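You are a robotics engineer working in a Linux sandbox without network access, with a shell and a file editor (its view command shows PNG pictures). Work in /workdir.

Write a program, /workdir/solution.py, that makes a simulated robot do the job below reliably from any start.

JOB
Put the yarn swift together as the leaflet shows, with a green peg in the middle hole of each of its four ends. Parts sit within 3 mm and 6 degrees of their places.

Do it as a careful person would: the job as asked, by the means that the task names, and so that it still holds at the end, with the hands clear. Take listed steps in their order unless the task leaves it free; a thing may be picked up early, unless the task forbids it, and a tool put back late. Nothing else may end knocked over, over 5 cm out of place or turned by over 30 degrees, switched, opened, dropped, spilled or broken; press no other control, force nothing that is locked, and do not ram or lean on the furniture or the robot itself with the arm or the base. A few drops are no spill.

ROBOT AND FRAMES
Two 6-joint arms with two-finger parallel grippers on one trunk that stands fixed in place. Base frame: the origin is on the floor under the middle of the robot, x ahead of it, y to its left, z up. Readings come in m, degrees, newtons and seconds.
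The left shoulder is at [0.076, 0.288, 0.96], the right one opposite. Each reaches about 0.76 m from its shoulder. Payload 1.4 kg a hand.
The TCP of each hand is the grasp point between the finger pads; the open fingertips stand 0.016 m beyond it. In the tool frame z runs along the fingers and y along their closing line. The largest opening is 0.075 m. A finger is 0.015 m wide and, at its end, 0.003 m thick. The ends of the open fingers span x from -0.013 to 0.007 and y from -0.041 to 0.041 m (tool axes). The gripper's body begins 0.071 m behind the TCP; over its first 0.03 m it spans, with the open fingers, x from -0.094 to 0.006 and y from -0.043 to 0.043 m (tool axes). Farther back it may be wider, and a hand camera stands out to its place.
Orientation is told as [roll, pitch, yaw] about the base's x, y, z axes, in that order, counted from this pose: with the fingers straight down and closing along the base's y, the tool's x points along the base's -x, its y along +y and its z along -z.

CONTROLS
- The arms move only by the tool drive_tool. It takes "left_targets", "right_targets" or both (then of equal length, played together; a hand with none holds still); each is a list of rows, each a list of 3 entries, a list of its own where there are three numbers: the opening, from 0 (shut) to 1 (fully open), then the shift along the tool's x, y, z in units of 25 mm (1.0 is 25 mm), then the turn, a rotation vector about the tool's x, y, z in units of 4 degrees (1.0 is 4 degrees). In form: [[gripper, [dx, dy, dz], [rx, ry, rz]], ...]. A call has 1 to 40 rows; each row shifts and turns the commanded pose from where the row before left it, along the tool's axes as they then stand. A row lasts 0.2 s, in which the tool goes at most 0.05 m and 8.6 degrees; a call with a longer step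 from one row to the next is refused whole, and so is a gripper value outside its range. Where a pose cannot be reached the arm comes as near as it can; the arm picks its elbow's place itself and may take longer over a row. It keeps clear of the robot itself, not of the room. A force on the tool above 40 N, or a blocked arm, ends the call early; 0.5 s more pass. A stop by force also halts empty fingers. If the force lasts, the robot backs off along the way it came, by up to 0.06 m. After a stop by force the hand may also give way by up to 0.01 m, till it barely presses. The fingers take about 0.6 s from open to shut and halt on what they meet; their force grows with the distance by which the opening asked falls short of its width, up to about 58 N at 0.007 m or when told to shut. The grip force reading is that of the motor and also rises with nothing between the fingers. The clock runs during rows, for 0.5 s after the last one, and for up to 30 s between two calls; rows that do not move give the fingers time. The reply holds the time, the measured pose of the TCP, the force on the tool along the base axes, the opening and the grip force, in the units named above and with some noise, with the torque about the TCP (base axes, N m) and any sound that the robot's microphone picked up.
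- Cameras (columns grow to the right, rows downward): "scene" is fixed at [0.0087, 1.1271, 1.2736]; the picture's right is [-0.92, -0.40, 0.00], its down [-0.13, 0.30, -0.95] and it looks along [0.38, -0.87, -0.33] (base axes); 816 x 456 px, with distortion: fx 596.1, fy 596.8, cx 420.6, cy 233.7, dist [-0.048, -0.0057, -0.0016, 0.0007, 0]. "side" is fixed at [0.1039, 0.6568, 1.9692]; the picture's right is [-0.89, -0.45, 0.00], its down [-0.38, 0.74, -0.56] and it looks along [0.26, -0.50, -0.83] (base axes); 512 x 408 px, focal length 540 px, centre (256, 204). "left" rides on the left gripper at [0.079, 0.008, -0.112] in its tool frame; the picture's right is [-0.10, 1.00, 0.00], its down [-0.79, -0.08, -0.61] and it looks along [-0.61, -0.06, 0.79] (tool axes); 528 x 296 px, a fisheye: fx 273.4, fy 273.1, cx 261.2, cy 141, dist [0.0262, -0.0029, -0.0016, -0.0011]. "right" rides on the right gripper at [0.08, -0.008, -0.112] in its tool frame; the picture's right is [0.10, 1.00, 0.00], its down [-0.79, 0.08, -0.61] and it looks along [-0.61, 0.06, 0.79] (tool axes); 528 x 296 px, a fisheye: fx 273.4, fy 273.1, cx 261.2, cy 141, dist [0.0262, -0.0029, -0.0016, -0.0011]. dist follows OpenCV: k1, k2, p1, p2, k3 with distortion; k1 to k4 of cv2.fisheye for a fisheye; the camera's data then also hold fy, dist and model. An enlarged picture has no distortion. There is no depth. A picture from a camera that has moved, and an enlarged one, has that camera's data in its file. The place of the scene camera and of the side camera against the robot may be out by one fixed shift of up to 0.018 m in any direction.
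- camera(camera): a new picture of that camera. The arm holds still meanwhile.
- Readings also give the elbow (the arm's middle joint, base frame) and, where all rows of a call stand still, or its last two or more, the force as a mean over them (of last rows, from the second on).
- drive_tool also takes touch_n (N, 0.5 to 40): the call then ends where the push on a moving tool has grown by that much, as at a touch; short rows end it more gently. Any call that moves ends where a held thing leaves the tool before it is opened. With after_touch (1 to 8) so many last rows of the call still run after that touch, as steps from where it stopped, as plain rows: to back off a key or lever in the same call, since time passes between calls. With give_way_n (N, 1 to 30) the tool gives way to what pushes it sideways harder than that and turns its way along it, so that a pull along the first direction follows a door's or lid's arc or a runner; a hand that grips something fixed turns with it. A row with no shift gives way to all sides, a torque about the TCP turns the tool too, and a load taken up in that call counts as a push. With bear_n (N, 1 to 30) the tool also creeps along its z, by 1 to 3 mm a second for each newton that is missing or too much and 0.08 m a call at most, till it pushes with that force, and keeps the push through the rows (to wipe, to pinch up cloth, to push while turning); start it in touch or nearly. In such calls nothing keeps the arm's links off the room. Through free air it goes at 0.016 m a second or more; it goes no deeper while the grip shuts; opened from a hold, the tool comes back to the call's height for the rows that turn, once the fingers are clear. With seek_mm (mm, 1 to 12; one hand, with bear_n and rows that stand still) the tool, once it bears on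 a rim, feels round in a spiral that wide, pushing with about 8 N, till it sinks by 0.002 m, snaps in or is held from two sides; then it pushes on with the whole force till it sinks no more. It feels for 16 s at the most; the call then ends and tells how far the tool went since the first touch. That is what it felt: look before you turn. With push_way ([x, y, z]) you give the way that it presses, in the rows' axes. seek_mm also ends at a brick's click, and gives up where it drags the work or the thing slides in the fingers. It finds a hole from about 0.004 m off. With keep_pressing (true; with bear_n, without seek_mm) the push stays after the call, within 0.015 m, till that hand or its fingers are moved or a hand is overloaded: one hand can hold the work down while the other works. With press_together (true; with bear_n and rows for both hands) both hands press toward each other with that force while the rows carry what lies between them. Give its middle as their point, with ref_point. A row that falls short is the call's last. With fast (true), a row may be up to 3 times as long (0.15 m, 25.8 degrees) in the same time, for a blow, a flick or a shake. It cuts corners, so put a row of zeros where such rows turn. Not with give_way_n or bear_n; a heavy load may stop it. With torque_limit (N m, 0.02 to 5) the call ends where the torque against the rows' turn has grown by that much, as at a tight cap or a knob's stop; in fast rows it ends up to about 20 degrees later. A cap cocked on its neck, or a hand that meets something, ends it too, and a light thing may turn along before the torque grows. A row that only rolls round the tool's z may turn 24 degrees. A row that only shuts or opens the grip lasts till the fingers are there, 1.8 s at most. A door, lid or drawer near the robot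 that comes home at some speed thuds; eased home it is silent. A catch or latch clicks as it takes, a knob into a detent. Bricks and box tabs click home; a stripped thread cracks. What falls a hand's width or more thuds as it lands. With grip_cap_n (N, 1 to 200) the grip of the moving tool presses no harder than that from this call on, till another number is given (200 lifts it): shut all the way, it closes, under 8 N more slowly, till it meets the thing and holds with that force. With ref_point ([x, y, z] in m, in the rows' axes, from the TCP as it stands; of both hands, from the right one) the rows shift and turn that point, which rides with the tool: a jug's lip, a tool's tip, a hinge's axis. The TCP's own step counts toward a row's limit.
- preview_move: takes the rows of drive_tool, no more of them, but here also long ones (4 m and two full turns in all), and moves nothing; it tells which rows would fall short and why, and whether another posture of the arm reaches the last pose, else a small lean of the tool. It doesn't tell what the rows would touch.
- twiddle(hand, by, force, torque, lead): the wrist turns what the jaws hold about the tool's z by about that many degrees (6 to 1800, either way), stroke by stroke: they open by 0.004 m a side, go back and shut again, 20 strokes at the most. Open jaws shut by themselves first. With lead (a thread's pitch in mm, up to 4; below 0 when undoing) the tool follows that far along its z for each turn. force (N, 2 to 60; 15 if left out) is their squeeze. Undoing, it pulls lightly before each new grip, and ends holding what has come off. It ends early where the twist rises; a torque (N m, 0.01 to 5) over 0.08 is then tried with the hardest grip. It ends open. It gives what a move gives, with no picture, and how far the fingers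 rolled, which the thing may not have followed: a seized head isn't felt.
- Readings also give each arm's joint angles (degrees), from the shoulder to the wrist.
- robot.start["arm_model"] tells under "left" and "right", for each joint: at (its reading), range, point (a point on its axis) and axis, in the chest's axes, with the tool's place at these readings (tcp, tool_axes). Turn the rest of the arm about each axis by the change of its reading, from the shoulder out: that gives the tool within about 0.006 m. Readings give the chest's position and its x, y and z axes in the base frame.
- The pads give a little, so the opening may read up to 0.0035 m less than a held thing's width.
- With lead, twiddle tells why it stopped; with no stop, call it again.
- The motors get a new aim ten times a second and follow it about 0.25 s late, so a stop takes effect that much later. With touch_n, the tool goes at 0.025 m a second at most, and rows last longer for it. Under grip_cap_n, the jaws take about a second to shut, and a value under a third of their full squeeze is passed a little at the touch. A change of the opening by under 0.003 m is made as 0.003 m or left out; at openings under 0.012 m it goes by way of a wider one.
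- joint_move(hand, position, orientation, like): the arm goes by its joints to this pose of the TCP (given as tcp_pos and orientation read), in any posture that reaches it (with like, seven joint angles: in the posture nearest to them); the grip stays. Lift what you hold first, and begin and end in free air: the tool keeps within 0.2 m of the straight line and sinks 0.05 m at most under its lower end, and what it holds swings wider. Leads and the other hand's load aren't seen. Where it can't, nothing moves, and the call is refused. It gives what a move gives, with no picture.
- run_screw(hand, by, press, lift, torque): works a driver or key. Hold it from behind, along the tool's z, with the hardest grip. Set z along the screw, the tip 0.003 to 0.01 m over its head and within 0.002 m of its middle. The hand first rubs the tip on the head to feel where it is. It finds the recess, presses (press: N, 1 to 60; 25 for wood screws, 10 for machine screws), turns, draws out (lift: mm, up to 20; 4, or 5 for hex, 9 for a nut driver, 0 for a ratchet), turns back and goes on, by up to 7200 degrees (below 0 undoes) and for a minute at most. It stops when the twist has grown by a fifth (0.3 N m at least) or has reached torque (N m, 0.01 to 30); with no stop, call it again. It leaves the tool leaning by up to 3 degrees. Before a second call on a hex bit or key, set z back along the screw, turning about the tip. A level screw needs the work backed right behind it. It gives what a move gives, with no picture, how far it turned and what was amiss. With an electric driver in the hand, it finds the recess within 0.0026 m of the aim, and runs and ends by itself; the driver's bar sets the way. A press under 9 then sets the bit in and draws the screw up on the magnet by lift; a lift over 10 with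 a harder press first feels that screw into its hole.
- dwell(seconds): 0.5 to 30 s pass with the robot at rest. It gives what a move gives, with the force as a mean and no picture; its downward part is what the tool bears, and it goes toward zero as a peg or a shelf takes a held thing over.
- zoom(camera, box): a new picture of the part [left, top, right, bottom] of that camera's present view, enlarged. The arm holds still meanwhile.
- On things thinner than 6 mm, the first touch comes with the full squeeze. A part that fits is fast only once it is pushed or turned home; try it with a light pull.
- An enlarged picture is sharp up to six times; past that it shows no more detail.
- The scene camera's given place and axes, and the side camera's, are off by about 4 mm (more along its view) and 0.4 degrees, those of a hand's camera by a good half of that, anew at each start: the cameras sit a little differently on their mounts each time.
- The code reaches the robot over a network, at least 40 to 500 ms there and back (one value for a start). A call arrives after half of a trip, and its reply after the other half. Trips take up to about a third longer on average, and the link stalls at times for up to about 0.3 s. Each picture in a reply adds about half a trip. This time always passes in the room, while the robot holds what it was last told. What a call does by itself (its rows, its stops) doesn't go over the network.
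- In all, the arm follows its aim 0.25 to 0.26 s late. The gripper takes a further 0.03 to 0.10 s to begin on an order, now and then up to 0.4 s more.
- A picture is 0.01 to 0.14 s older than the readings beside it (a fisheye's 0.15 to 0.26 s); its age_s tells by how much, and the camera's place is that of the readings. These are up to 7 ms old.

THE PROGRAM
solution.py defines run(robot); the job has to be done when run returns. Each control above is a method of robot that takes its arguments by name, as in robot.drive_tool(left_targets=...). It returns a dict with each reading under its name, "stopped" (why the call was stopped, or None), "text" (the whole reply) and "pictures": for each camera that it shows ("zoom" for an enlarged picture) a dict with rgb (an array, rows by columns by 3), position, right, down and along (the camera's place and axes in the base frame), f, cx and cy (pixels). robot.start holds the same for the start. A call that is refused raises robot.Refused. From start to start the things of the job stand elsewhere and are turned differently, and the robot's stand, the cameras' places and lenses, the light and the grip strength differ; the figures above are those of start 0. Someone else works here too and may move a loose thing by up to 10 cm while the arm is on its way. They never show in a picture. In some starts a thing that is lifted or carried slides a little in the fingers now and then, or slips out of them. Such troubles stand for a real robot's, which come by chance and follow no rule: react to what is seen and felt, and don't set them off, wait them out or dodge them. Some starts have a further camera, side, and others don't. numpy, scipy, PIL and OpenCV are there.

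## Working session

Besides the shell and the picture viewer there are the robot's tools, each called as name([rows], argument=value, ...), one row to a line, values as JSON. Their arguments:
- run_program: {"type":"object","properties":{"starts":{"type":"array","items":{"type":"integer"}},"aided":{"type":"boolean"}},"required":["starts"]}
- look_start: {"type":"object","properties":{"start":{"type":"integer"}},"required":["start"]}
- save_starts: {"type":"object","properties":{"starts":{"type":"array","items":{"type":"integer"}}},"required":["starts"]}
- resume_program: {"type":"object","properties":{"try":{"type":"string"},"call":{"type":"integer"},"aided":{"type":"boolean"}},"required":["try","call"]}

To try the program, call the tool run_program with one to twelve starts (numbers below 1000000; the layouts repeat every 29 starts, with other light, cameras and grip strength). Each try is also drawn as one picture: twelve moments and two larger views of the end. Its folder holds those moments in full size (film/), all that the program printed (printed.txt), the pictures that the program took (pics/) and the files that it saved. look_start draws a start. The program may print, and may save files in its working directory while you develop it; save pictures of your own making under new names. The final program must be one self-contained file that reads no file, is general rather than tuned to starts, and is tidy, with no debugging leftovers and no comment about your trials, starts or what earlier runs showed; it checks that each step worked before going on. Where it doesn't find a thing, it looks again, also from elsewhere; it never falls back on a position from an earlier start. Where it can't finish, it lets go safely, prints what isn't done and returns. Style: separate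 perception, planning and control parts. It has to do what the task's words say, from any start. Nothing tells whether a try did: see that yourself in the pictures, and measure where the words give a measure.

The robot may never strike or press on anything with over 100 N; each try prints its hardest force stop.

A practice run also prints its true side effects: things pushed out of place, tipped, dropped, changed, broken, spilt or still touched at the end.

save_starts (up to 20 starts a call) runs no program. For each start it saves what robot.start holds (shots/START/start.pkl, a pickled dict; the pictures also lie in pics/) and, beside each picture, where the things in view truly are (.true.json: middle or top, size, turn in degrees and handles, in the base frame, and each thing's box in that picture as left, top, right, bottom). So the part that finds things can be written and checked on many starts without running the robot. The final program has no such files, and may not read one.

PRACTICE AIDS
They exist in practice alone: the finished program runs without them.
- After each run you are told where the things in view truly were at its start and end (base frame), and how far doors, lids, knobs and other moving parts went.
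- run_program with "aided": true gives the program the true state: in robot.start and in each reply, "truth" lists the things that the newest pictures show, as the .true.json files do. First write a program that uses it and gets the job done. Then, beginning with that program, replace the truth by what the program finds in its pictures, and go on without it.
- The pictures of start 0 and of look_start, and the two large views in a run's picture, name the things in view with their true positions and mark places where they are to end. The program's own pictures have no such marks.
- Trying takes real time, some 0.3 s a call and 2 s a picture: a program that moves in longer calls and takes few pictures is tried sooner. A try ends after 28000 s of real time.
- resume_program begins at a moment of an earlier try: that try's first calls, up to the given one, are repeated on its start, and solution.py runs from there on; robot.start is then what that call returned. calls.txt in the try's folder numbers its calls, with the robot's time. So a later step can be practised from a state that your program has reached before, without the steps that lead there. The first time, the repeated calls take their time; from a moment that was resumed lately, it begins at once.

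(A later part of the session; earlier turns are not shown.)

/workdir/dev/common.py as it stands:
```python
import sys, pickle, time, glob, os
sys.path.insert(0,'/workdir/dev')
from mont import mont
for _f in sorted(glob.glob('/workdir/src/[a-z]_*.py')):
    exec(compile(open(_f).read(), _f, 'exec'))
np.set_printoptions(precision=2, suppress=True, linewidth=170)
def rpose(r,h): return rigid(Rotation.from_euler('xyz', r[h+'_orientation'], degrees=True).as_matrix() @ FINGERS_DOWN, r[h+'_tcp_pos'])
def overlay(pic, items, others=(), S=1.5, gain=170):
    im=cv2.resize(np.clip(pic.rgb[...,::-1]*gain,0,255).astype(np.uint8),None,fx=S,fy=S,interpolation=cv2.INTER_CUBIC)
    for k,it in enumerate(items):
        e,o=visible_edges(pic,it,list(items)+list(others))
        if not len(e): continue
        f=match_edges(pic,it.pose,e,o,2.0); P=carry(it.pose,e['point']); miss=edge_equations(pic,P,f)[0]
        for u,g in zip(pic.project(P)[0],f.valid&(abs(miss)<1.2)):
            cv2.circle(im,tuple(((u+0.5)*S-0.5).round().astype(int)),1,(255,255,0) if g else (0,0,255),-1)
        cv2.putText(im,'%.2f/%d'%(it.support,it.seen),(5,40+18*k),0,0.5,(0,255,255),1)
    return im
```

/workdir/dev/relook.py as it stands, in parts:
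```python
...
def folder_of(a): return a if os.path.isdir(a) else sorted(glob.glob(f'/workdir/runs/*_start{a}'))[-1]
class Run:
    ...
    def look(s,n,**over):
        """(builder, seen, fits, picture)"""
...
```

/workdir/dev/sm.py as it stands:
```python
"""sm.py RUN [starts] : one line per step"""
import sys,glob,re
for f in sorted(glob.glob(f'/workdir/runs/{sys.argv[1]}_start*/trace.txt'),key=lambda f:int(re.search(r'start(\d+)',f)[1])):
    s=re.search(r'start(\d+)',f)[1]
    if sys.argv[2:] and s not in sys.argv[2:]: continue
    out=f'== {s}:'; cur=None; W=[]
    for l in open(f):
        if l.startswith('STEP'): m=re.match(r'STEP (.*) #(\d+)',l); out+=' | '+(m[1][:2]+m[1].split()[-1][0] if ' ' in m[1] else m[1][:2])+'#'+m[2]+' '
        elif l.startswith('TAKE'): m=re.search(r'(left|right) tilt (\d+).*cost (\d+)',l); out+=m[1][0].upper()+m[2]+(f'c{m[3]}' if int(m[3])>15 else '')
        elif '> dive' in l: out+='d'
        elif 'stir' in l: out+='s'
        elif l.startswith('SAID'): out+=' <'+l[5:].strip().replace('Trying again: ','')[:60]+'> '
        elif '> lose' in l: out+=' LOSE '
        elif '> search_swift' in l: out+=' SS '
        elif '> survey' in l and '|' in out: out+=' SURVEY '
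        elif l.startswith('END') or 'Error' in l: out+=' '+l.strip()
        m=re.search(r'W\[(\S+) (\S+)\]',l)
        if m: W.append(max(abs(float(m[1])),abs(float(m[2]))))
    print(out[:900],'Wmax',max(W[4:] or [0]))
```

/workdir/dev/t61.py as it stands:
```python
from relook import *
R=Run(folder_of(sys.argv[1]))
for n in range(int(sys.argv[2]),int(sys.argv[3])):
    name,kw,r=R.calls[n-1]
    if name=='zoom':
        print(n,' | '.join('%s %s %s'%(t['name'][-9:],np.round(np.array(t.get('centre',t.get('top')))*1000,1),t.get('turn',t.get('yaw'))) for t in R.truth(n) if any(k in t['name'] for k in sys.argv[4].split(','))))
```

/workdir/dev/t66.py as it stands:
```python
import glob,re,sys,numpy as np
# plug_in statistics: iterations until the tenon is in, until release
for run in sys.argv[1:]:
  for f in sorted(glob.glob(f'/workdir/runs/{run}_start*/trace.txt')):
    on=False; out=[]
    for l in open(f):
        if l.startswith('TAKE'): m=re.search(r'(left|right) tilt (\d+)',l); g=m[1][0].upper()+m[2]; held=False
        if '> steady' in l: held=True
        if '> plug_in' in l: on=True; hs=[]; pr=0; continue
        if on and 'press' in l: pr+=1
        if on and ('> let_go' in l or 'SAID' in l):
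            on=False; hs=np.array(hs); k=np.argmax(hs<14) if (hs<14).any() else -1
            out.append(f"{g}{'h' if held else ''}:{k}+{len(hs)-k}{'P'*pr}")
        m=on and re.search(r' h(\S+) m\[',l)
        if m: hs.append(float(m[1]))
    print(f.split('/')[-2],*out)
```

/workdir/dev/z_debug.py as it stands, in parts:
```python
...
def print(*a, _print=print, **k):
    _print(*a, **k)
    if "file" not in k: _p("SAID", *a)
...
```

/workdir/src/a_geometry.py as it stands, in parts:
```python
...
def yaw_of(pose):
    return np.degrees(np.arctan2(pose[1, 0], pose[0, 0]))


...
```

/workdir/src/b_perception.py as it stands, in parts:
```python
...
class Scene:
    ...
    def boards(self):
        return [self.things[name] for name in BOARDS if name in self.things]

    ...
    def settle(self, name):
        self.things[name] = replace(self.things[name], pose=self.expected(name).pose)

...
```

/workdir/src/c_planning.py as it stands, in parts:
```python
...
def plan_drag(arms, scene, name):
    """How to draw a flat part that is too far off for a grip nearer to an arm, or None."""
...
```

run_program(starts=[60,65,76,87,88,89,90,91,92,93,94,95], aided=true)

```text
start 60: the program ran to its end; ended at 559 s after 372 calls; force stops 0; side effects: none; picture: runs/049_start60/film.png
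truly, at the start (base frame, m): swift base middle [0.541, 0.052, 0.77], turned 13.0 degrees; dark cross foot middle [0.491, 0.337, 0.763], turned 1.0 degrees; bearing disc middle [0.57, -0.18, 0.752], turned 65.0 degrees; swift arm middle [0.49, 0.417, 0.763], turned 1.0 degrees; swift arm middle [0.488, 0.497, 0.763], turned 1.0 degrees; green yarn peg middle [0.402, -0.13, 0.798], turned -91.0 degrees; green yarn peg middle [0.4, -0.23, 0.798], turned -91.0 degrees; green yarn peg middle [0.502, -0.132, 0.798], turned -91.0 degrees; green yarn peg middle [0.5, -0.232, 0.798], turned -91.0 degrees; closet door middle [0.377, -0.616, 1.056], slid to 0.88 (shut 0.0, open 0.88); swift bar board middle [0.49, 0.417, 0.747], turned -89.0 degrees; swift peg board middle [0.501, -0.192, 0.752], turned -91.0 degrees
truly, at the end (base frame, m): swift base middle [0.421, 0.061, 0.77], turned -45.0 degrees; dark cross foot middle [0.422, 0.061, 0.749], turned 45.0 degrees; bearing disc middle [0.421, 0.061, 0.764], turned 112.0 degrees; swift arm middle [0.421, 0.061, 0.779], turned -43.0 degrees; swift arm middle [0.421, 0.061, 0.779], turned 46.0 degrees; green yarn peg middle [0.494, 0.136, 0.822], turned -58.0 degrees; green yarn peg middle [0.347, -0.014, 0.822], turned -61.0 degrees; green yarn peg middle [0.345, 0.133, 0.822], turned -58.0 degrees; green yarn peg middle [0.497, -0.011, 0.822], turned -73.0 degrees; closet door middle [0.377, -0.616, 1.056], slid to 0.88 (shut 0.0, open 0.88); swift bar board middle [0.49, 0.418, 0.747], turned -89.0 degrees; swift peg board middle [0.5, -0.192, 0.752], turned -91.0 degrees
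truly, parts that move: closet door slides from 0 (shut) to 880 (open) mm: 880 at the start, 880 to 880 on the way, 880 at the end
The yarn swift is together.

start 65: the program ran to its end; ended at 1306 s after 810 calls; force stops 1, the hardest at 40 N; side effects: none; picture: runs/049_start65/film.png
truly, at the start (base frame, m): swift base middle [0.494, 0.075, 0.77], turned 46.0 degrees; dark cross foot middle [0.4, 0.28, 0.763], turned 5.0 degrees; bearing disc middle [0.521, -0.293, 0.752], turned 179.0 degrees; swift arm middle [0.393, 0.36, 0.763], turned 5.0 degrees; swift arm middle [0.385, 0.44, 0.763], turned 5.0 degrees; green yarn peg middle [0.315, -0.208, 0.798], turned -87.0 degrees; green yarn peg middle [0.32, -0.308, 0.798], turned -87.0 degrees; green yarn peg middle [0.415, -0.203, 0.798], turned -87.0 degrees; green yarn peg middle [0.42, -0.303, 0.798], turned -87.0 degrees; swift peg board middle [0.418, -0.263, 0.752], turned -87.0 degrees; swift bar board middle [0.393, 0.36, 0.747], turned -85.0 degrees; yarn swift leaflet middle [0.723, 0.026, 0.873], turned -87.0 degrees
truly, at the end (base frame, m): swift base middle [0.296, 0.041, 0.77], turned 69.0 degrees; dark cross foot middle [0.296, 0.04, 0.749], turned -21.0 degrees; bearing disc middle [0.296, 0.041, 0.764], turned -176.0 degrees; swift arm middle [0.296, 0.041, 0.779], turned -111.0 degrees; swift arm middle [0.296, 0.041, 0.779], turned -22.0 degrees; green yarn peg middle [0.198, 0.08, 0.822], turned 147.0 degrees; green yarn peg middle [0.258, -0.057, 0.822], turned -42.0 degrees; green yarn peg middle [0.333, 0.139, 0.822], turned 132.0 degrees; green yarn peg middle [0.393, 0.002, 0.822], turned -45.0 degrees; swift bar board middle [0.393, 0.36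, 0.747], turned -85.0 degrees; closet door middle [0.277, -0.666, 1.056], slid to 0.88 (shut 0.0, open 0.88); swift peg board middle [0.417, -0.264, 0.752], turned -87.0 degrees
truly, parts that move: closet door slides from 0 (shut) to 880 (open) mm: 880 at the start, 880 to 880 on the way, 880 at the end
Trying again: the left hand was stopped (stopped in row 7 (left hand): the force on the tool passed its limit at 40 N (the readings are from after the stop); the commanded pose is now the measured one).
Trying again: the third peg is not where it was.
Trying again: the swift is not where it was.
Trying again: the swift is not where it was.
Trying again: the swift is not where it was.
Trying again: the swift is not where it was.
Trying again: the swift is not where it was.
Trying again: the swift is not where it was.
Trying again: the swift is not where it was.
Trying again: the swift is not where it was.
Trying again: the swift is not where it was.
The yarn swift is together.

start 76: the program ran to its end; ended at 520 s after 363 calls; force stops 0; side effects: none; picture: runs/049_start76/film.png
truly, at the start (base frame, m): swift base middle [0.512, 0.088, 0.77], turned 123.0 degrees; dark cross foot middle [0.465, 0.332, 0.763], turned 4.0 degrees; bearing disc middle [0.548, -0.249, 0.752], turned 4.0 degrees; swift arm middle [0.459, 0.412, 0.763], turned 4.0 degrees; swift arm middle [0.454, 0.491, 0.763], turned 4.0 degrees; green yarn peg middle [0.373, -0.153, 0.798], turned -96.0 degrees; green yarn peg middle [0.362, -0.252, 0.798], turned -96.0 degrees; green yarn peg middle [0.473, -0.164, 0.798], turned -96.0 degrees; green yarn peg middle [0.462, -0.263, 0.798], turned -96.0 degrees; closet door middle [0.327, -0.616, 1.056], slid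 to 0.88 (shut 0.0, open 0.88); swift bar board middle [0.459, 0.412, 0.747], turned -86.0 degrees; swift peg board middle [0.466, -0.223, 0.752], turned -96.0 degrees
truly, at the end (base frame, m): swift base middle [0.4, 0.049, 0.77], turned 119.0 degrees; dark cross foot middle [0.4, 0.05, 0.749], turned 29.0 degrees; bearing disc middle [0.4, 0.05, 0.764], turned 32.0 degrees; swift arm middle [0.4, 0.049, 0.779], turned -61.0 degrees; swift arm middle [0.4, 0.049, 0.779], turned 29.0 degrees; green yarn peg middle [0.349, 0.141, 0.822], turned -68.0 degrees; green yarn peg middle [0.451, -0.043, 0.822], turned -82.0 degrees; green yarn peg middle [0.492, 0.1, 0.822], turned -68.0 degrees; green yarn peg middle [0.308, -0.001, 0.822], turned -53.0 degrees; closet door middle [0.327, -0.616, 1.056], slid to 0.88 (shut 0.0, open 0.88); swift bar board middle [0.459, 0.412, 0.747], turned -86.0 degrees; swift peg board middle [0.465, -0.224, 0.752], turned -96.0 degrees
truly, parts that move: closet door slides from 0 (shut) to 880 (open) mm: 880 at the start, 880 to 880 on the way, 880 at the end
The yarn swift is together.

start 87: the program ran to its end; ended at 269 s after 160 calls; force stops 0; side effects: none; picture: runs/049_start87/film.png
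truly, at the start (base frame, m): swift base middle [0.494, -0.008, 0.77], turned -12.0 degrees; dark cross foot middle [0.486, 0.196, 0.763], turned -14.0 degrees; bearing disc middle [0.653, -0.287, 0.752], turned -36.0 degrees; swift arm middle [0.505, 0.273, 0.763], turned -14.0 degrees; swift arm middle [0.524, 0.351, 0.763], turned -14.0 degrees; green yarn peg middle [0.411, -0.324, 0.798], turned -84.0 degrees; green yarn peg middle [0.421, -0.423, 0.798], turned -84.0 degrees; green yarn peg middle [0.51, -0.313, 0.798], turned -84.0 degrees; green yarn peg middle [0.521, -0.412, 0.798], turned -84.0 degrees; closet door middle [0.377, -0.766, 1.056], slid to 0.88 (shut 0.0, open 0.88); swift bar board middle [0.505, 0.273, 0.747], turned -104.0 degrees; swift peg board middle [0.516, -0.373, 0.752], turned -84.0 degrees
truly, at the end (base frame, m): swift base middle [0.385, -0.133, 0.77], turned -93.0 degrees; dark cross foot middle [0.386, -0.133, 0.749], turned -3.0 degrees; bearing disc middle [0.385, -0.133, 0.764], turned 21.0 degrees; swift arm middle [0.507, 0.275, 0.763], turned -14.0 degrees; swift arm middle [0.524, 0.351, 0.763], turned -14.0 degrees; green yarn peg middle [0.41, -0.324, 0.798], turned -84.0 degrees; green yarn peg middle [0.421, -0.423, 0.798], turned -84.0 degrees; green yarn peg middle [0.51, -0.313, 0.798], turned -84.0 degrees; green yarn peg middle [0.521, -0.413, 0.798], turned -84.0 degrees; swift peg board middle [0.516, -0.373, 0.752], turned -84.0 degrees; swift bar board middle [0.505, 0.273, 0.747], turned -104.0 degrees; closet door middle [0.377, -0.766, 1.056], slid to 0.88 (shut 0.0, open 0.88)
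truly, parts that move: closet door slides from 0 (shut) to 880 (open) mm: 880 at the start, 880 to 880 on the way, 880 at the end
Trying again: the swift is not where it was.
Not finished: could not find the swift.

start 88: the program ran to its end; ended at 642 s after 372 calls; force stops 0; side effects: none; picture: runs/049_start88/film.png
truly, at the start (base frame, m): swift base middle [0.441, -0.059, 0.77], turned 149.0 degrees; dark cross foot middle [0.459, 0.229, 0.763], turned 2.0 degrees; bearing disc middle [0.55, -0.354, 0.752], turned -74.0 degrees; swift arm middle [0.539, 0.32, 0.763], turned 6.0 degrees; swift arm middle [0.453, 0.388, 0.763], turned 2.0 degrees; green yarn peg middle [0.354, -0.231, 0.798], turned -98.0 degrees; green yarn peg middle [0.34, -0.33, 0.798], turned -98.0 degrees; green yarn peg middle [0.453, -0.245, 0.798], turned -98.0 degrees; green yarn peg middle [0.439, -0.344, 0.798], turned -98.0 degrees; swift peg board middle [0.444, -0.305, 0.752], turned -98.0 degrees; swift bar board middle [0.456, 0.309, 0.747], turned -88.0 degrees
truly, at the end (base frame, m): swift base middle [0.404, -0.011, 0.77], turned 105.0 degrees; dark cross foot middle [0.404, -0.011, 0.749], turned 15.0 degrees; bearing disc middle [0.404, -0.011, 0.764], turned 16.0 degrees; swift arm middle [0.403, -0.011, 0.779], turned -76.0 degrees; swift arm middle [0.403, -0.011, 0.779], turned 15.0 degrees; green yarn peg middle [0.378, 0.091, 0.822], turned -60.0 degrees; green yarn peg middle [0.429, -0.112, 0.822], turned -64.0 degrees; green yarn peg middle [0.505, 0.017, 0.822], turned -65.0 degrees; green yarn peg middle [0.302, -0.038, 0.822], turned -35.0 degrees; swift peg board middle [0.443, -0.305, 0.752], turned -98.0 degrees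; swift bar board middle [0.456, 0.309, 0.747], turned -88.0 degrees; closet door middle [0.327, -0.716, 1.056], slid to 0.88 (shut 0.0, open 0.88)
truly, parts that move: closet door slides from 0 (shut) to 880 (open) mm: 880 at the start, 880 to 880 on the way, 880 at the end
The yarn swift is together.

start 89: the program ran to its end; ended at 597 s after 416 calls; force stops 0; side effects: none; picture: runs/049_start89/film.png
truly, at the start (base frame, m): swift base middle [0.541, 0.052, 0.77], turned 13.0 degrees; dark cross foot middle [0.491, 0.337, 0.763], turned 1.0 degrees; bearing disc middle [0.57, -0.18, 0.752], turned 65.0 degrees; swift arm middle [0.49, 0.417, 0.763], turned 1.0 degrees; swift arm middle [0.488, 0.497, 0.763], turned 1.0 degrees; green yarn peg middle [0.402, -0.13, 0.798], turned -91.0 degrees; green yarn peg middle [0.4, -0.23, 0.798], turned -91.0 degrees; green yarn peg middle [0.502, -0.132, 0.798], turned -91.0 degrees; green yarn peg middle [0.5, -0.232, 0.798], turned -91.0 degrees; closet door middle [0.377, -0.616, 1.056], slid to 0.88 (shut 0.0, open 0.88); swift bar board middle [0.49, 0.417, 0.747], turned -89.0 degrees
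truly, at the end (base frame, m): swift base middle [0.422, 0.062, 0.77], turned -45.0 degrees; dark cross foot middle [0.422, 0.062, 0.749], turned 45.0 degrees; bearing disc middle [0.422, 0.062, 0.764], turned 112.0 degrees; swift arm middle [0.422, 0.062, 0.779], turned -46.0 degrees; swift arm middle [0.422, 0.062, 0.779], turned 45.0 degrees; green yarn peg middle [0.496, 0.136, 0.822], turned -47.0 degrees; green yarn peg middle [0.347, -0.012, 0.822], turned -58.0 degrees; green yarn peg middle [0.348, 0.137, 0.822], turned -61.0 degrees; green yarn peg middle [0.495, -0.013, 0.822], turned -72.0 degrees; closet door middle [0.377, -0.616, 1.056], slid to 0.88 (shut 0.0, open 0.88); swift bar board middle [0.49, 0.416, 0.747], turned -89.0 degrees; swift peg board middle [0.5, -0.193, 0.752], turned -91.0 degrees
truly, parts that move: closet door slides from 0 (shut) to 880 (open) mm: 880 at the start, 880 to 880 on the way, 880 at the end
Trying again: the left hand was stopped (stopped in row 12 (left hand): the held thing left the tool; the commanded pose is now the measured one).
The yarn swift is together.

start 90: the program ran to its end; ended at 844 s after 462 calls; force stops 0; side effects: none; picture: runs/049_start90/film.png
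truly, at the start (base frame, m): swift base middle [0.546, 0.168, 0.77], turned 5.0 degrees; dark cross foot middle [0.529, 0.28, 0.763], turned 5.0 degrees; bearing disc middle [0.647, -0.143, 0.752], turned -78.0 degrees; swift arm middle [0.522, 0.36, 0.763], turned 5.0 degrees; swift arm middle [0.514, 0.44, 0.763], turned 5.0 degrees; green yarn peg middle [0.406, -0.197, 0.798], turned -80.0 degrees; green yarn peg middle [0.423, -0.295, 0.798], turned -80.0 degrees; green yarn peg middle [0.505, -0.18, 0.798], turned -80.0 degrees; green yarn peg middle [0.522, -0.278, 0.798], turned -80.0 degrees; closet door middle [0.377, -0.666, 1.056], slid to 0.88 (shut 0.0, open 0.88); swift bar board middle [0.522, 0.36, 0.747], turned -85.0 degrees; swift peg board middle [0.515, -0.239, 0.752], turned -80.0 degrees
truly, at the end (base frame, m): swift base middle [0.448, 0.035, 0.77], turned -60.0 degrees; dark cross foot middle [0.448, 0.035, 0.749], turned 30.0 degrees; bearing disc middle [0.448, 0.035, 0.764], turned -4.0 degrees; swift arm middle [0.448, 0.035, 0.779], turned -61.0 degrees; swift arm middle [0.448, 0.035, 0.779], turned 29.0 degrees; green yarn peg middle [0.54, 0.086, 0.822], turned -81.0 degrees; green yarn peg middle [0.356, -0.016, 0.822], turned -36.0 degrees; green yarn peg middle [0.397, 0.127, 0.822], turned -52.0 degrees; green yarn peg middle [0.499, -0.056, 0.822], turned -51.0 degrees; closet door middle [0.377, -0.666, 1.056], slid to 0.88 (shut 0.0, open 0.88); swift bar board middle [0.522, 0.36, 0.747], turned -85.0 degrees; swift peg board middle [0.513, -0.239, 0.752], turned -80.0 degrees
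truly, parts that move: closet door slides from 0 (shut) to 880 (open) mm: 880 at the start, 880 to 880 on the way, 880 at the end
The yarn swift is together.

start 91: the program ran to its end; ended at 837 s after 411 calls; force stops 0; side effects: none; picture: runs/049_start91/film.png
truly, at the start (base frame, m): swift base middle [0.535, 0.044, 0.77], turned 62.0 degrees; dark cross foot middle [0.581, 0.25, 0.763], turned 6.0 degrees; bearing disc middle [0.692, -0.359, 0.752], turned -99.0 degrees; swift arm middle [0.572, 0.329, 0.763], turned 6.0 degrees; swift arm middle [0.563, 0.409, 0.763], turned 6.0 degrees; green yarn peg middle [0.448, -0.261, 0.798], turned -89.0 degrees; green yarn peg middle [0.45, -0.361, 0.798], turned -89.0 degrees; green yarn peg middle [0.548, -0.26, 0.798], turned -89.0 degrees; green yarn peg middle [0.55, -0.36, 0.798], turned -89.0 degrees; closet door middle [0.427, -0.716, 1.056], slid to 0.88 (shut 0.0, open 0.88); swift bar board middle [0.572, 0.329, 0.747], turned -84.0 degrees; swift peg board middle [0.549, -0.32, 0.752], turned -89.0 degrees
truly, at the end (base frame, m): swift base middle [0.509, -0.044, 0.77], turned 0.0 degrees; dark cross foot middle [0.509, -0.044, 0.749], turned -90.0 degrees; bearing disc middle [0.509, -0.044, 0.764], turned -86.0 degrees; swift arm middle [0.509, -0.044, 0.779], turned 0.0 degrees; swift arm middle [0.509, -0.045, 0.779], turned -90.0 degrees; green yarn peg middle [0.404, -0.045, 0.822], turned -46.0 degrees; green yarn peg middle [0.509, -0.149, 0.822], turned -73.0 degrees; green yarn peg middle [0.508, 0.06, 0.822], turned -17.0 degrees; green yarn peg middle [0.614, -0.044, 0.822], turned -13.0 degrees; swift peg board middle [0.547, -0.32, 0.752],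 turned -89.0 degrees; closet door middle [0.427, -0.716, 1.056], slid to 0.88 (shut 0.0, open 0.88); swift bar board middle [0.572, 0.329, 0.747], turned -84.0 degrees
truly, parts that move: closet door slides from 0 (shut) to 880 (open) mm: 880 at the start, 880 to 880 on the way, 880 at the end
Trying again: the base is not where it was.
The yarn swift is together.

start 92: the program ran to its end; ended at 132 s after 72 calls; force stops 0; side effects: none; picture: runs/049_start92/film.png
truly, at the start (base frame, m): swift base middle [0.483, -0.217, 0.77], turned -175.0 degrees; dark cross foot middle [0.481, 0.141, 0.763], turned -7.0 degrees; bearing disc middle [0.761, -0.443, 0.746], turned 76.0 degrees; swift arm middle [0.491, 0.221, 0.763], turned -7.0 degrees; swift arm middle [0.5, 0.3, 0.763], turned -7.0 degrees; green yarn peg middle [0.396, -0.332, 0.798], turned -93.0 degrees; green yarn peg middle [0.39, -0.432, 0.798], turned -93.0 degrees; green yarn peg middle [0.496, -0.337, 0.798], turned -93.0 degrees; green yarn peg middle [0.49, -0.437, 0.798], turned -93.0 degrees; swift bar board middle [0.491, 0.221, 0.747], turned -97.0 degrees; swift peg board middle [0.493, -0.397, 0.752], turned -93.0 degrees
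truly, at the end (base frame, m): swift base middle [0.43, -0.061, 0.77], turned -165.0 degrees; dark cross foot middle [0.43, -0.062, 0.749], turned -75.0 degrees; bearing disc middle [0.761, -0.443, 0.746], turned 76.0 degrees; swift arm middle [0.491, 0.221, 0.763], turned -7.0 degrees; swift arm middle [0.5, 0.3, 0.763], turned -7.0 degrees; green yarn peg middle [0.396, -0.332, 0.798], turned -93.0 degrees; green yarn peg middle [0.39, -0.432, 0.798], turned -93.0 degrees; green yarn peg middle [0.496, -0.337, 0.798], turned -93.0 degrees; green yarn peg middle [0.49, -0.437, 0.798], turned -93.0 degrees; swift peg board middle [0.493, -0.397, 0.752], turned -93.0 degrees; swift bar board middle [0.491, 0.221, 0.747], turned -97.0 degrees
Not finished: the disc is out of reach.

start 93: the program ran to its end; ended at 744 s after 387 calls; force stops 0; side effects: none; picture: runs/049_start93/film.png
truly, at the start (base frame, m): swift base middle [0.49, 0.051, 0.77], turned -37.0 degrees; dark cross foot middle [0.444, 0.331, 0.763], turned -11.0 degrees; bearing disc middle [0.582, -0.154, 0.752], turned -4.0 degrees; swift arm middle [0.458, 0.409, 0.763], turned -11.0 degrees; swift arm middle [0.473, 0.488, 0.763], turned -11.0 degrees; green yarn peg middle [0.344, -0.16, 0.798], turned -90.0 degrees; green yarn peg middle [0.345, -0.26, 0.798], turned -90.0 degrees; green yarn peg middle [0.444, -0.159, 0.798], turned -90.0 degrees; green yarn peg middle [0.445, -0.259, 0.798], turned -90.0 degrees; swift peg board middle [0.445, -0.219, 0.752], turned -90.0 degrees; swift bar board middle [0.458, 0.409, 0.747], turned -101.0 degrees; closet door middle [0.327, -0.616, 1.056], slid to 0.88 (shut 0.0, open 0.88)
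truly, at the end (base frame, m): swift base middle [0.388, 0.062, 0.77], turned -60.0 degrees; dark cross foot middle [0.388, 0.062, 0.749], turned 30.0 degrees; bearing disc middle [0.388, 0.063, 0.764], turned 87.0 degrees; swift arm middle [0.388, 0.062, 0.779], turned -60.0 degrees; swift arm middle [0.388, 0.062, 0.779], turned 30.0 degrees; green yarn peg middle [0.336, 0.153, 0.822], turned -59.0 degrees; green yarn peg middle [0.297, 0.01, 0.822], turned -48.0 degrees; green yarn peg middle [0.479, 0.115, 0.822], turned -58.0 degrees; green yarn peg middle [0.44, -0.029, 0.822], turned -74.0 degrees; closet door middle [0.327, -0.616, 1.056], slid to 0.88 (shut 0.0, open 0.88); swift bar board middle [0.458, 0.409, 0.747], turned -101.0 degrees; swift peg board middle [0.443, -0.219, 0.752], turned -90.0 degrees
truly, parts that move: closet door slides from 0 (shut) to 880 (open) mm: 880 at the start, 880 to 880 on the way, 880 at the end
Trying again: the base is not where it was.
The yarn swift is together.

start 94: the program ran to its end; ended at 534 s after 361 calls; force stops 0; side effects: none; picture: runs/049_start94/film.png
truly, at the start (base frame, m): swift base middle [0.494, 0.075, 0.77], turned 46.0 degrees; dark cross foot middle [0.4, 0.28, 0.763], turned 5.0 degrees; bearing disc middle [0.521, -0.293, 0.752], turned 179.0 degrees; swift arm middle [0.393, 0.36, 0.763], turned 5.0 degrees; swift arm middle [0.385, 0.44, 0.763], turned 5.0 degrees; green yarn peg middle [0.315, -0.208, 0.798], turned -87.0 degrees; green yarn peg middle [0.32, -0.308, 0.798], turned -87.0 degrees; green yarn peg middle [0.415, -0.203, 0.798], turned -87.0 degrees; green yarn peg middle [0.42, -0.303, 0.798], turned -87.0 degrees; swift peg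 board middle [0.418, -0.263, 0.752], turned -87.0 degrees; swift bar board middle [0.393, 0.36, 0.747], turned -85.0 degrees
truly, at the end (base frame, m): swift base middle [0.36, 0.003, 0.77], turned 60.0 degrees; dark cross foot middle [0.36, 0.003, 0.749], turned -30.0 degrees; bearing disc middle [0.36, 0.004, 0.764], turned 150.0 degrees; swift arm middle [0.36, 0.003, 0.779], turned -119.0 degrees; swift arm middle [0.36, 0.003, 0.779], turned -30.0 degrees; green yarn peg middle [0.268, 0.055, 0.822], turned 1.0 degrees; green yarn peg middle [0.308, -0.089, 0.822], turned -54.0 degrees; green yarn peg middle [0.411, 0.095, 0.822], turned -56.0 degrees; green yarn peg middle [0.451, -0.049, 0.822], turned -53.0 degrees; swift bar board middle [0.393, 0.36, 0.747], turned -85.0 degrees; closet door middle [0.277, -0.666, 1.056], slid to 0.88 (shut 0.0, open 0.88); swift peg board middle [0.417, -0.263, 0.752], turned -87.0 degrees
truly, parts that move: closet door slides from 0 (shut) to 880 (open) mm: 880 at the start, 880 to 880 on the way, 880 at the end
The yarn swift is together.

start 95: the program ran to its end; ended at 572 s after 346 calls; force stops 0; side effects: none; picture: runs/049_start95/film.png
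truly, at the start (base frame, m): swift base middle [0.379, 0.008, 0.77], turned 123.0 degrees; dark cross foot middle [0.405, 0.315, 0.763], turned -7.0 degrees; bearing disc middle [0.521, -0.159, 0.752], turned 141.0 degrees; swift arm middle [0.415, 0.395, 0.763], turned -7.0 degrees; swift arm middle [0.424, 0.474, 0.763], turned -7.0 degrees; green yarn peg middle [0.312, -0.198, 0.798], turned -95.0 degrees; green yarn peg middle [0.303, -0.297, 0.798], turned -95.0 degrees; green yarn peg middle [0.411, -0.207, 0.798], turned -95.0 degrees; green yarn peg middle [0.402, -0.306, 0.798], turned -95.0 degrees; swift peg board middle [0.406, -0.266, 0.752], turned -95.0 degrees; swift bar board middle [0.415, 0.395, 0.747], turned -97.0 degrees
truly, at the end (base frame, m): swift base middle [0.379, 0.009, 0.77], turned 123.0 degrees; dark cross foot middle [0.379, 0.009, 0.749], turned 33.0 degrees; bearing disc middle [0.379, 0.01, 0.764], turned -142.0 degrees; swift arm middle [0.378, 0.009, 0.779], turned -58.0 degrees; swift arm middle [0.379, 0.01, 0.779], turned 32.0 degrees; green yarn peg middle [0.323, 0.098, 0.822], turned -45.0 degrees; green yarn peg middle [0.434, -0.08, 0.822], turned -135.0 degrees; green yarn peg middle [0.468, 0.065, 0.822], turned -63.0 degrees; green yarn peg middle [0.289, -0.045, 0.822], turned -48.0 degrees; swift bar board middle [0.415, 0.395, 0.747], turned -97.0 degrees; closet door middle [0.277, -0.666, 1.056], slid to 0.88 (shut 0.0, open 0.88); swift peg board middle [0.404, -0.266, 0.752], turned -95.0 degrees
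truly, parts that move: closet door slides from 0 (shut) to 880 (open) mm: 880 at the start, 880 to 880 on the way, 880 at the end
Trying again: the left hand was stopped (stopped in row 7 (left hand): the held thing left the tool; the commanded pose is now the measured one).
The yarn swift is together.
```

```bash
cd /workdir && python3 dev/sm.py 049; python3 dev/t68.py 049 | grep -v "dy[01]$" | grep -B1 "#"; python3 dev/t66.py 049
```

```text
== 60: | ba#12 L15 | crf#31 L15d | di#71 R22c26d | loa#109 L15ds | upa#138 L15d | fop#166 L28 | fip#203 R42c32L35 | sep#260 R20L20 | thp#310 R28L20 <The yarn swift is together.>  END real 1081s cpu 83s calls 372 Wmax 5.0
== 65: | ba#12 R25 | crf#32 L15dss | di#71 R15c21d | loa#100 L15dss | upa#136 L15d | fip#164 R28 | thp#204 R42L10 LOSE  SURVEY L58c126 <the left hand was stopped (stopped in row 7 (left hand): the> L58c123 LOSE  <the third peg is not where it was.> R28L10 <the swift is not where it was.>  SS  SS  | fop#420 R10L10 <the swift is not where it was.>  SS L10 <the swift is not where it was.>  SS L10 <the swift is not where it was.>  SS L10 <the swift is not where it was.>  SS  SS  | sep#509 R20L20 LOSE  | fip#621 L58c22R20 <the swift is not where it was.>  SS R20 <the swift is not where it was.>  SS R20 <the swift is not where it was.>  SS R20 <the swift is not where it was.>  SS  SS  <The yarn swift is together.>  END real 2324s cpu 295s calls 810 Wmax 6.0
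== 76: | ba#12 L15 | crf#31 L15d | di#71 R15c21d | loa#102 L15d | upa#130 L15d | thp#164 R28 | sep#200 R42c17L42 | fop#255 R20L20 | fip#311 R20L20 <The yarn swift is together.>  END real 966s cpu 95s calls 363 Wmax 6.0
== 87: | ba#15 L25 | crf#44 L25d | di#84 R28c61d | loa#119 L25 <the swift is not where it was.>  SS  <Not finished: could not find the swift.>  END real 364s cpu 36s calls 160 Wmax 6.0
== 88: | ba#15 L15 | crf#37 L15d | di#64 R15c20d | loa#99 L15ds | upa#134 L15d | thp#164 R20 | sep#200 R28L42 | fop#258 R20L20 | fip#314 R20L35 <The yarn swift is together.>  END real 1147s cpu 83s calls 372 Wmax 6.0
== 89: | ba#12 L15 | crf#35 L15d | di#72 R22c28d | loa#104 L15ds | upa#137 L15 <the left hand was stopped (stopped in row 12 (left hand): th>  LOSE L15d | thp#182 L28 | sep#221 R42c33L35 | fip#302 R20L20 | fop#356 R28L20 <The yarn swift is together.>  END real 1113s cpu 96s calls 416 Wmax 6.0
== 90: | ba#15 L15 | crf#37 L15ds | di#80  LOSE R42L15c20d | loa#133 L15d | upa#166 L25d | thp#198 R28 | sep#230 R42c29L42 | fop#303 R20L20 | fip#363 R20L28 <The yarn swift is together.>  END real 1405s cpu 115s calls 462 Wmax 4.0
== 91: | ba#21 R25 LOSE  <the base is not where it was.> R15 | crf#51 L35d | di#79  LOSE R47c26R22c21d | loa#135 L25dss | upa#169 L35d | thp#203 R35 | sep#245 R35L20 | fop#309 R42c18L42 | fip#363 R20L20 <The yarn swift is together.>  END real 1372s cpu 95s calls 411 Wmax 4.0
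== 92: | ba#21 R15 | crf#40 L15d | di#68  LOSE  <Not finished: the disc is out of reach.>  END real 159s cpu 19s calls 72 Wmax 10.0
== 93: | ba#12 L15 LOSE  <the base is not where it was.> L15 | crf#38 L15ds | di#77 R28c32d | loa#112 L15ds | upa#148 L15d | thp#180 R28 | fop#226 R42c21L42 | sep#277 R20L20 | fip#333 R20L20 <The yarn swift is together.>  END real 1271s cpu 93s calls 387 Wmax 3.0
== 94: | ba#15 R25 | crf#41 L15d | di#70 R15c21d | loa#99 L15ds | upa#138 L15d | thp#164 R28 | sep#204 R42L20 | fip#255 R20L20 | fop#309 R10L20 <The yarn swift is together.>  END real 999s cpu 96s calls 361 Wmax 8.0
== 95: | crf#12 L15d | di#42 R15c20d | loa#73 L15ds | upa#110 L15 <the left hand was stopped (stopped in row 7 (left hand): the>  LOSE L15d | sep#149 R20 | thp#185 R28L42 | fop#236 R20L20 | fip#286 R20L20 <The yarn swift is together.>  END real 1101s cpu 91s calls 346 Wmax 9.0
049_start65
   #254 l n2 z[1 3] own1.0 t[2 1] dy41
   #415 r n1 z[2] own2.0 t[0 2] dy41
049_start60 L28:6+5 L35:8+5 L35:0+1 L20:5+5 L20:0+2 L20:7+6 L20:0+1
049_start65 R28:5+7 L10:7+5 L10:0+2 L10:6+38PPPPPPPPPP L10:13+5 L20:22+4 L20:0+1 R20:0+1 R20:0+1 R20:0+1 R20:0+1 R20:30+6
049_start76 R28:6+4 L42:8+5 L42:0+2 L20:9+5 L20:0+1 L20:5+4 L20:0+1
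049_start87
049_start88 R20:5+5 L42:10+5 L42:0+1 L20:8+5 L20:0+1 L35:6+4 L35:0+3
049_start89 L28:6+6 L35:20+5 L35:0+2 L20:7+5 L20:0+1 L20:9+5 L20:0+1
049_start90 R28:3+5 L42:17+5 L42:0+2 L20:10+5 L20:0+1 L28:30+3 L28:-1+1
049_start91 R35:8+5 L20:14+4 L20:0+1 L42:7+5 L42:0+2 L20:4+4 L20:0+1
049_start92
049_start93 R28:8+7 L42:6+5 L42:0+2 L20:10+3 L20:0+1 L20:6+5 L20:0+1
049_start94 R28:7+5 L20:6+5 L20:0+2 L20:6+5 L20:0+1 L20:5+5 L20:0+1
049_start95 R20:6+4 L42:4+6 L42:0+2 L20:7+4 L20:0+1 L20:7+7 L20:0+1
```

```bash
cd /workdir && sed -n '/STEP lower arm/,$p' runs/049_start87/trace.txt | cut -c1-170 | grep -v nudge | head -60; sed -n '/STEP disc/,$p' runs/049_start92/trace.txt | cut -c1-170 | head -30
```

```text
STEP lower arm #119 seat [0.454 -0.093 0.779] yaw -89 errors [-0.1 0.4 -0.2 2.5 0.7 -1.6][11 1 1] [-0.0 0.1 0.1 -2.2 -0.4 1.7][-5 2 3]
TAKE lower arm #119 t=179.9 left tilt 25 x-48 spins 0 0 cost 2 at [0.509 0.276 0.763]
     jaw 52 -> 52.3
  #123 l lo98 up99 grasp[-13.5 9.3 53.1][-0.5 -0.3 0.6]
  #125 l lo98 up99 grasp[-0.0 -0.5 26.0][-0.1 -0.3 -0.1]
  #127 l lo96 up99 grasp[1.2 -0.3 1.3][0.0 0.2 -0.1]
     jaw 0 -> 33.4
  #130 l lo95 up99 h0.4 m[-52.0 377.7] l1.3 t75.0
  #132 l lo94 W[2 -1] h31.8 m[-18.6 -46.6] l1.0 t0.8
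  #133 l lo92 W[2 -1] h31.8 m[-18.6 -46.6] l1.0 t0.8
SAID Trying again: the swift is not where it was.
   > recover
   > search_swift
  #137 l lo95 W[5 3] h252.6 m[-138.7 0.8] l0.2 t43.9
  #138 l lo95 W[5 3] h252.7 m[-144.4 6.4] l0.3 t10.1 SWIFT[0.454 -0.101]y-35
  #140 l p298 lo95 W[6 0] h241.1 m[-160.0 0.4] l5.4 t78.4
  #141 l p299 lo95 W[5 1] h241.4 m[-169.9 8.7] l5.5 t59.5 SWIFT[0.463 -0.103]y-131
  #143 l lo95 W[4 5] h245.5 m[-159.3 -1.4] l5.5 t9.0
  #144 l lo96 W[4 5] h245.4 m[-162.6 3.3] l5.5 t7.5 SWIFT[0.450 -0.097]y-72
   !! 145 left hand out of reach, approached as far as the arm can: row 27 (row 27: joint 4 at its end (1 is at the shoulder); short by 0.008 m and 3.0 degrees)
   !! 147 left hand out of reach, approached as far as the arm can: row 14 (row 14: joint 4 at its end (1 is at the shoulder); short by 0.003 m and 1.0 degrees)
  #148 l p272 p390 lo95 W[4 0] h152.1 m[-102.2 10.9] l10.2 t74.0
  #149 l p288 p393 lo93 W[4 1] h152.2 m[-109.0 21.0] l10.2 t27.5 SWIFT[0.465 -0.101]y-135
   !! 150 left hand out of reach, approached as far as the arm can: row 10 (row 10: joint 4 at its end (1 is at the shoulder); short by 0.003 m and 2.0 degrees)
   !! 152 left hand out of reach, approached as far as the arm can: row 8 (row 8: joint 4 at its end (1 is at the shoulder); short by 0.003 m and 2.0 degrees)
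  #154 l p287 p399 lo94 W[4 0] h145.8 m[-85.4 -6.8] l9.3 t86.2
  #155 l p290 p390 lo94 W[5 0] h145.3 m[-93.2 3.1] l9.3 t47.4 SWIFT[0.462 -0.103]y-42
SAID Not finished: could not find the swift.
   > put_back
   > let_go
     jaw 52 -> 52.3
END real 364s cpu 36s calls 160
STEP disc #68 seat [0.434 -0.061 0.764] yaw 15 errors [0.1 -0.1 0.1 2.9 -0.8 1.0][16 4 -2] [0.0 -0.5 -0.2 0.5 -0.8 3.3][1 4 -1]
   > lose disc [758.5 -443.9 751.8]
   > search disc
  #71 r di75 W[-10 -1]
      di[0.751 -0.444 0.756]y0l1.8
SAID Not finished: the disc is out of reach.
END real 159s cpu 19s calls 72
```

```bash
cd /workdir/dev && python3 relook.py s87 132 137 138 140 148 154; python3 t61.py 87 119 156 base
```

```text
132 ['lower arm'] 16 0.15/195 0.94/393 0.10/49 0.00/17 | 0.94/393 | 0.94/393 | 0.94/393 | 0.08/176 0.94/393 0.02/204 0.11/54 | 0.94/393
137 ['lower arm'] 15 0.95/391 | 0.95/391 | 0.00/62 0.00/66 0.00/0 | 0.47/40 0.61/41 0.00/0 | 0.54/34 0.95/391 0.18/33 0.00/0 | 0.95/391
138 ['lower arm'] 13 0.95/391 | 0.95/391 | 0.00/0 0.09/113 0.00/0 | 0.00/0 0.13/110 0.00/0 | 0.13/111 0.95/391 0.00/0 0.00/0 | 0.95/391
140 ['lower arm', 'second peg'] 7 0.00/112 0.00/0 0.00/0 | 0.10/115 0.00/0 0.00/0 | 0.98/218 | 0.96/219 | 0.94/218 0.00/0 0.95/391 0.12/116 0.00/0 | 0.98/218 0.95/391
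148 ['lower arm', 'second peg', 'third peg'] 7 0.00/154 0.00/0 0.00/0 | 0.10/153 0.00/0 0.00/0 | 0.90/217 | 0.89/217 | 0.71/62 0.90/217 0.00/1 0.95/391 0.10/153 0.00/0 | 0.72/62 0.90/217 0.95/391
154 ['lower arm', 'second peg', 'third peg'] 5 0.94/391 | 0.01/168 0.00/0 0.00/0 | 0.02/166 0.00/0 0.00/0 | 0.87/139 1.00/219 0.00/0 0.94/391 0.03/167 0.00/0 | 0.87/138 1.00/219 0.94/391
119 
123 
125 
127 
130 
132 wift base [ 386. -133.  770.] -93.0
133 wift base [ 386. -133.  770.] -93.0
137 wift base [ 385. -133.  770.] -93.0
138 wift base [ 385. -133.  770.] -93.0
140 wift base [ 385. -133.  770.] -93.0
141 wift base [ 385. -133.  770.] -93.0
143 wift base [ 385. -133.  770.] -93.0
144 wift base [ 385. -133.  770.] -93.0
148 wift base [ 385. -133.  770.] -93.0
149 wift base [ 385. -133.  770.] -93.0
154 wift base [ 385. -133.  770.] -93.0
155 wift base [ 385. -133.  770.] -93.0
```

View /workdir/dev/m1.png

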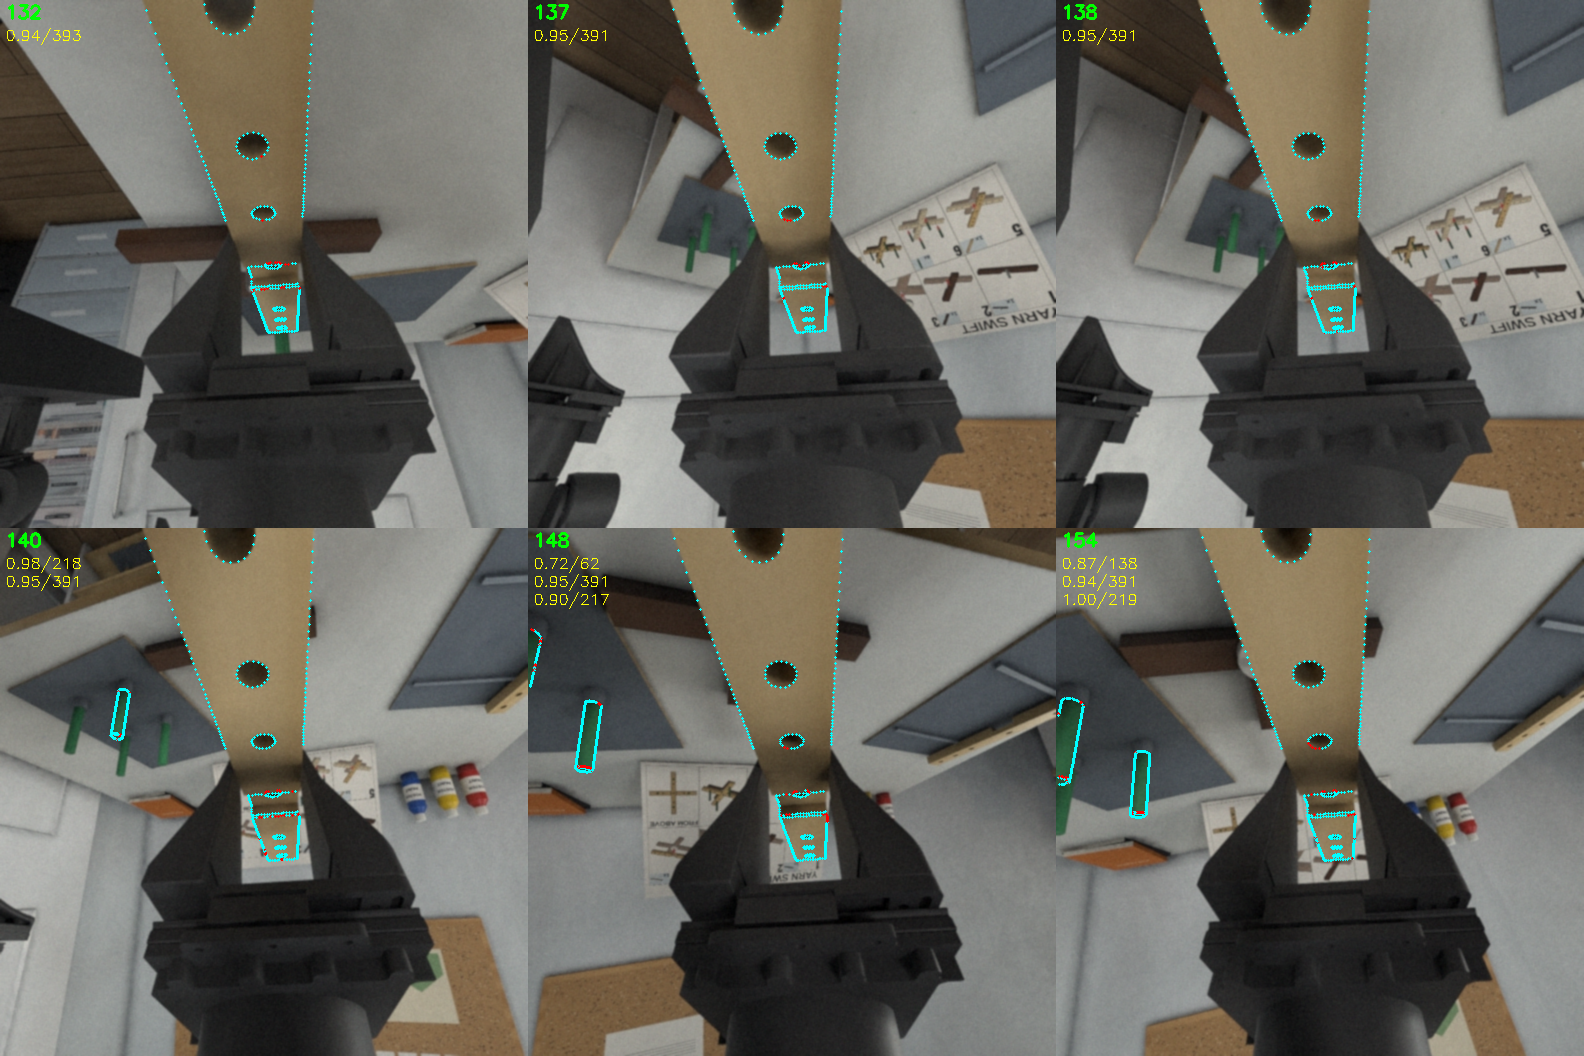

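```bash
cd /workdir/dev && head -24 ../runs/049_start92/trace.txt | cut -c1-250; python3 relook.py s92 71; python3 - <<'E'
from relook import *
R=Run(folder_of('92'))
b,seen,fits,q=R.look(71)
sc=b.scene; print(sc.things['disc'].place, [ (x.place,yaw_of(x.pose)) for x in sc.boards()], b.hand.arm.errors.round(1))
for f in fits:
    print(' | '.join('%s %.2f/%d'%(np.round(i.place*1000),i.support,i.seen) for i in f[3][1]), 'from', [np.round(i.place*1000) for i in f[1]])
sc.settle('disc'); print(sc.things['disc'].place)
print(plan_drag(b.arms,sc,'disc'))
E
```

```text
   > survey
  #3 r B199 ba81 p199 p299 p399 p498 W[3 -6]
      B1[0.496 -0.403 0.746]y-5l0.1 ba[0.491 -0.223 0.749]y4l0.0 p1[0.492 -0.443 0.764]y0l0.4 p2[0.393 -0.434 0.764]y0l0.8 p3[0.500 -0.344 0.764]y0l0.4 p4[0.401 -0.335 0.764]y0l0.3
  #6 l B290 ft96 lo99 up99 W[4 4]
      B2[0.495 0.225 0.746]y-6l0.1 ft[0.487 0.145 0.763]y-6l0.1 lo[0.495 0.225 0.763]y-6l0.1 up[0.504 0.305 0.763]y-6l0.1
  #9 r ba92 p380 W[0 0]
      
  #12 l ft99 lo99 up99 W[1 0]
      
  #15 r ba73 p199 p299 p399 p499 W[3 -0]
      
  #18 l ft98 lo99 up99 W[1 2]
      
  #21 r ba73 di73 W[1 -0]
      di[0.760 -0.443 0.752]y-0l2.9
STEP base #21 seat [0.435 -0.060 0.749] yaw 15 errors [-0.0 -0.5 0.0 3.2 -1.0 1.2][14 4 -2] [0.1 -0.6 -0.1 0.5 -0.8 3.4][2 4 -1]
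TAKE base #21 t=47.7 right tilt 15 x-48 spins 0 0 cost 1 at [0.486 -0.218 0.749]
     jaw 52 -> 52.0
  #24 r ba98 p394 p496 W[3 -0] grasp[-0.7 -1.6 67.8][0.1 -0.3 0.4]
     nudge err[1.3 -0.3 -0.1] lag[1.2 0.7 0.1] F[2 1 -1] w52.0
  #26 r ba99 p398 p499 W[3 -0] grasp[0.7 0.6 25.5][-0.0 0.1 -0.0]
     nudge err[0.8 0.6 0.9] lag[0.3 0.4 0.2] F[-0 -0 1] w52.0
  #28 r ba96 p399 W[3 -2] grasp[0.3 0.6 1.0][0.1 -0.2 -0.0]
     jaw 0 -> 33.5
71 ['disc'] 8 0.71/113 | 0.75/113 | 0.75/113 | 0.71/113 | 0.75/113 | 0.75/113
[ 0.75 -0.44  0.76] [(array([ 0.49, -0.4 ,  0.75]), np.float64(-3.482906120305364)), (array([0.49, 0.22, 0.75]), np.float64(-6.786385210615498))] [ 0.  -0.5 -0.2  0.4 -0.8  3.3  2.2 -1.2 -1.   1.5  4.  -1.3 -0.   0.  -0.7  0.   0.   0. ]
[ 758. -446.  751.] 0.68/113 from [array([ 760., -446.,  750.])]
[ 758. -446.  751.] 0.68/113 from [array([ 758., -446.,  751.])]
[ 756. -445.  749.] 0.71/113 from [array([ 758., -446.,  751.])]
[ 750. -444.  751.] 0.75/113 from [array([ 748., -444.,  751.])]
[ 750. -444.  751.] 0.75/113 from [array([ 748., -444.,  751.])]
[ 761. -446.  753.] 0.71/113 from [array([ 758., -446.,  751.])]
[ 764. -447.  752.] 0.75/113 from [array([ 764., -448.,  751.])]
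[ 764. -447.  752.] 0.75/113 from [array([ 764., -448.,  751.])]
[ 0.75 -0.44  0.76]
None
```

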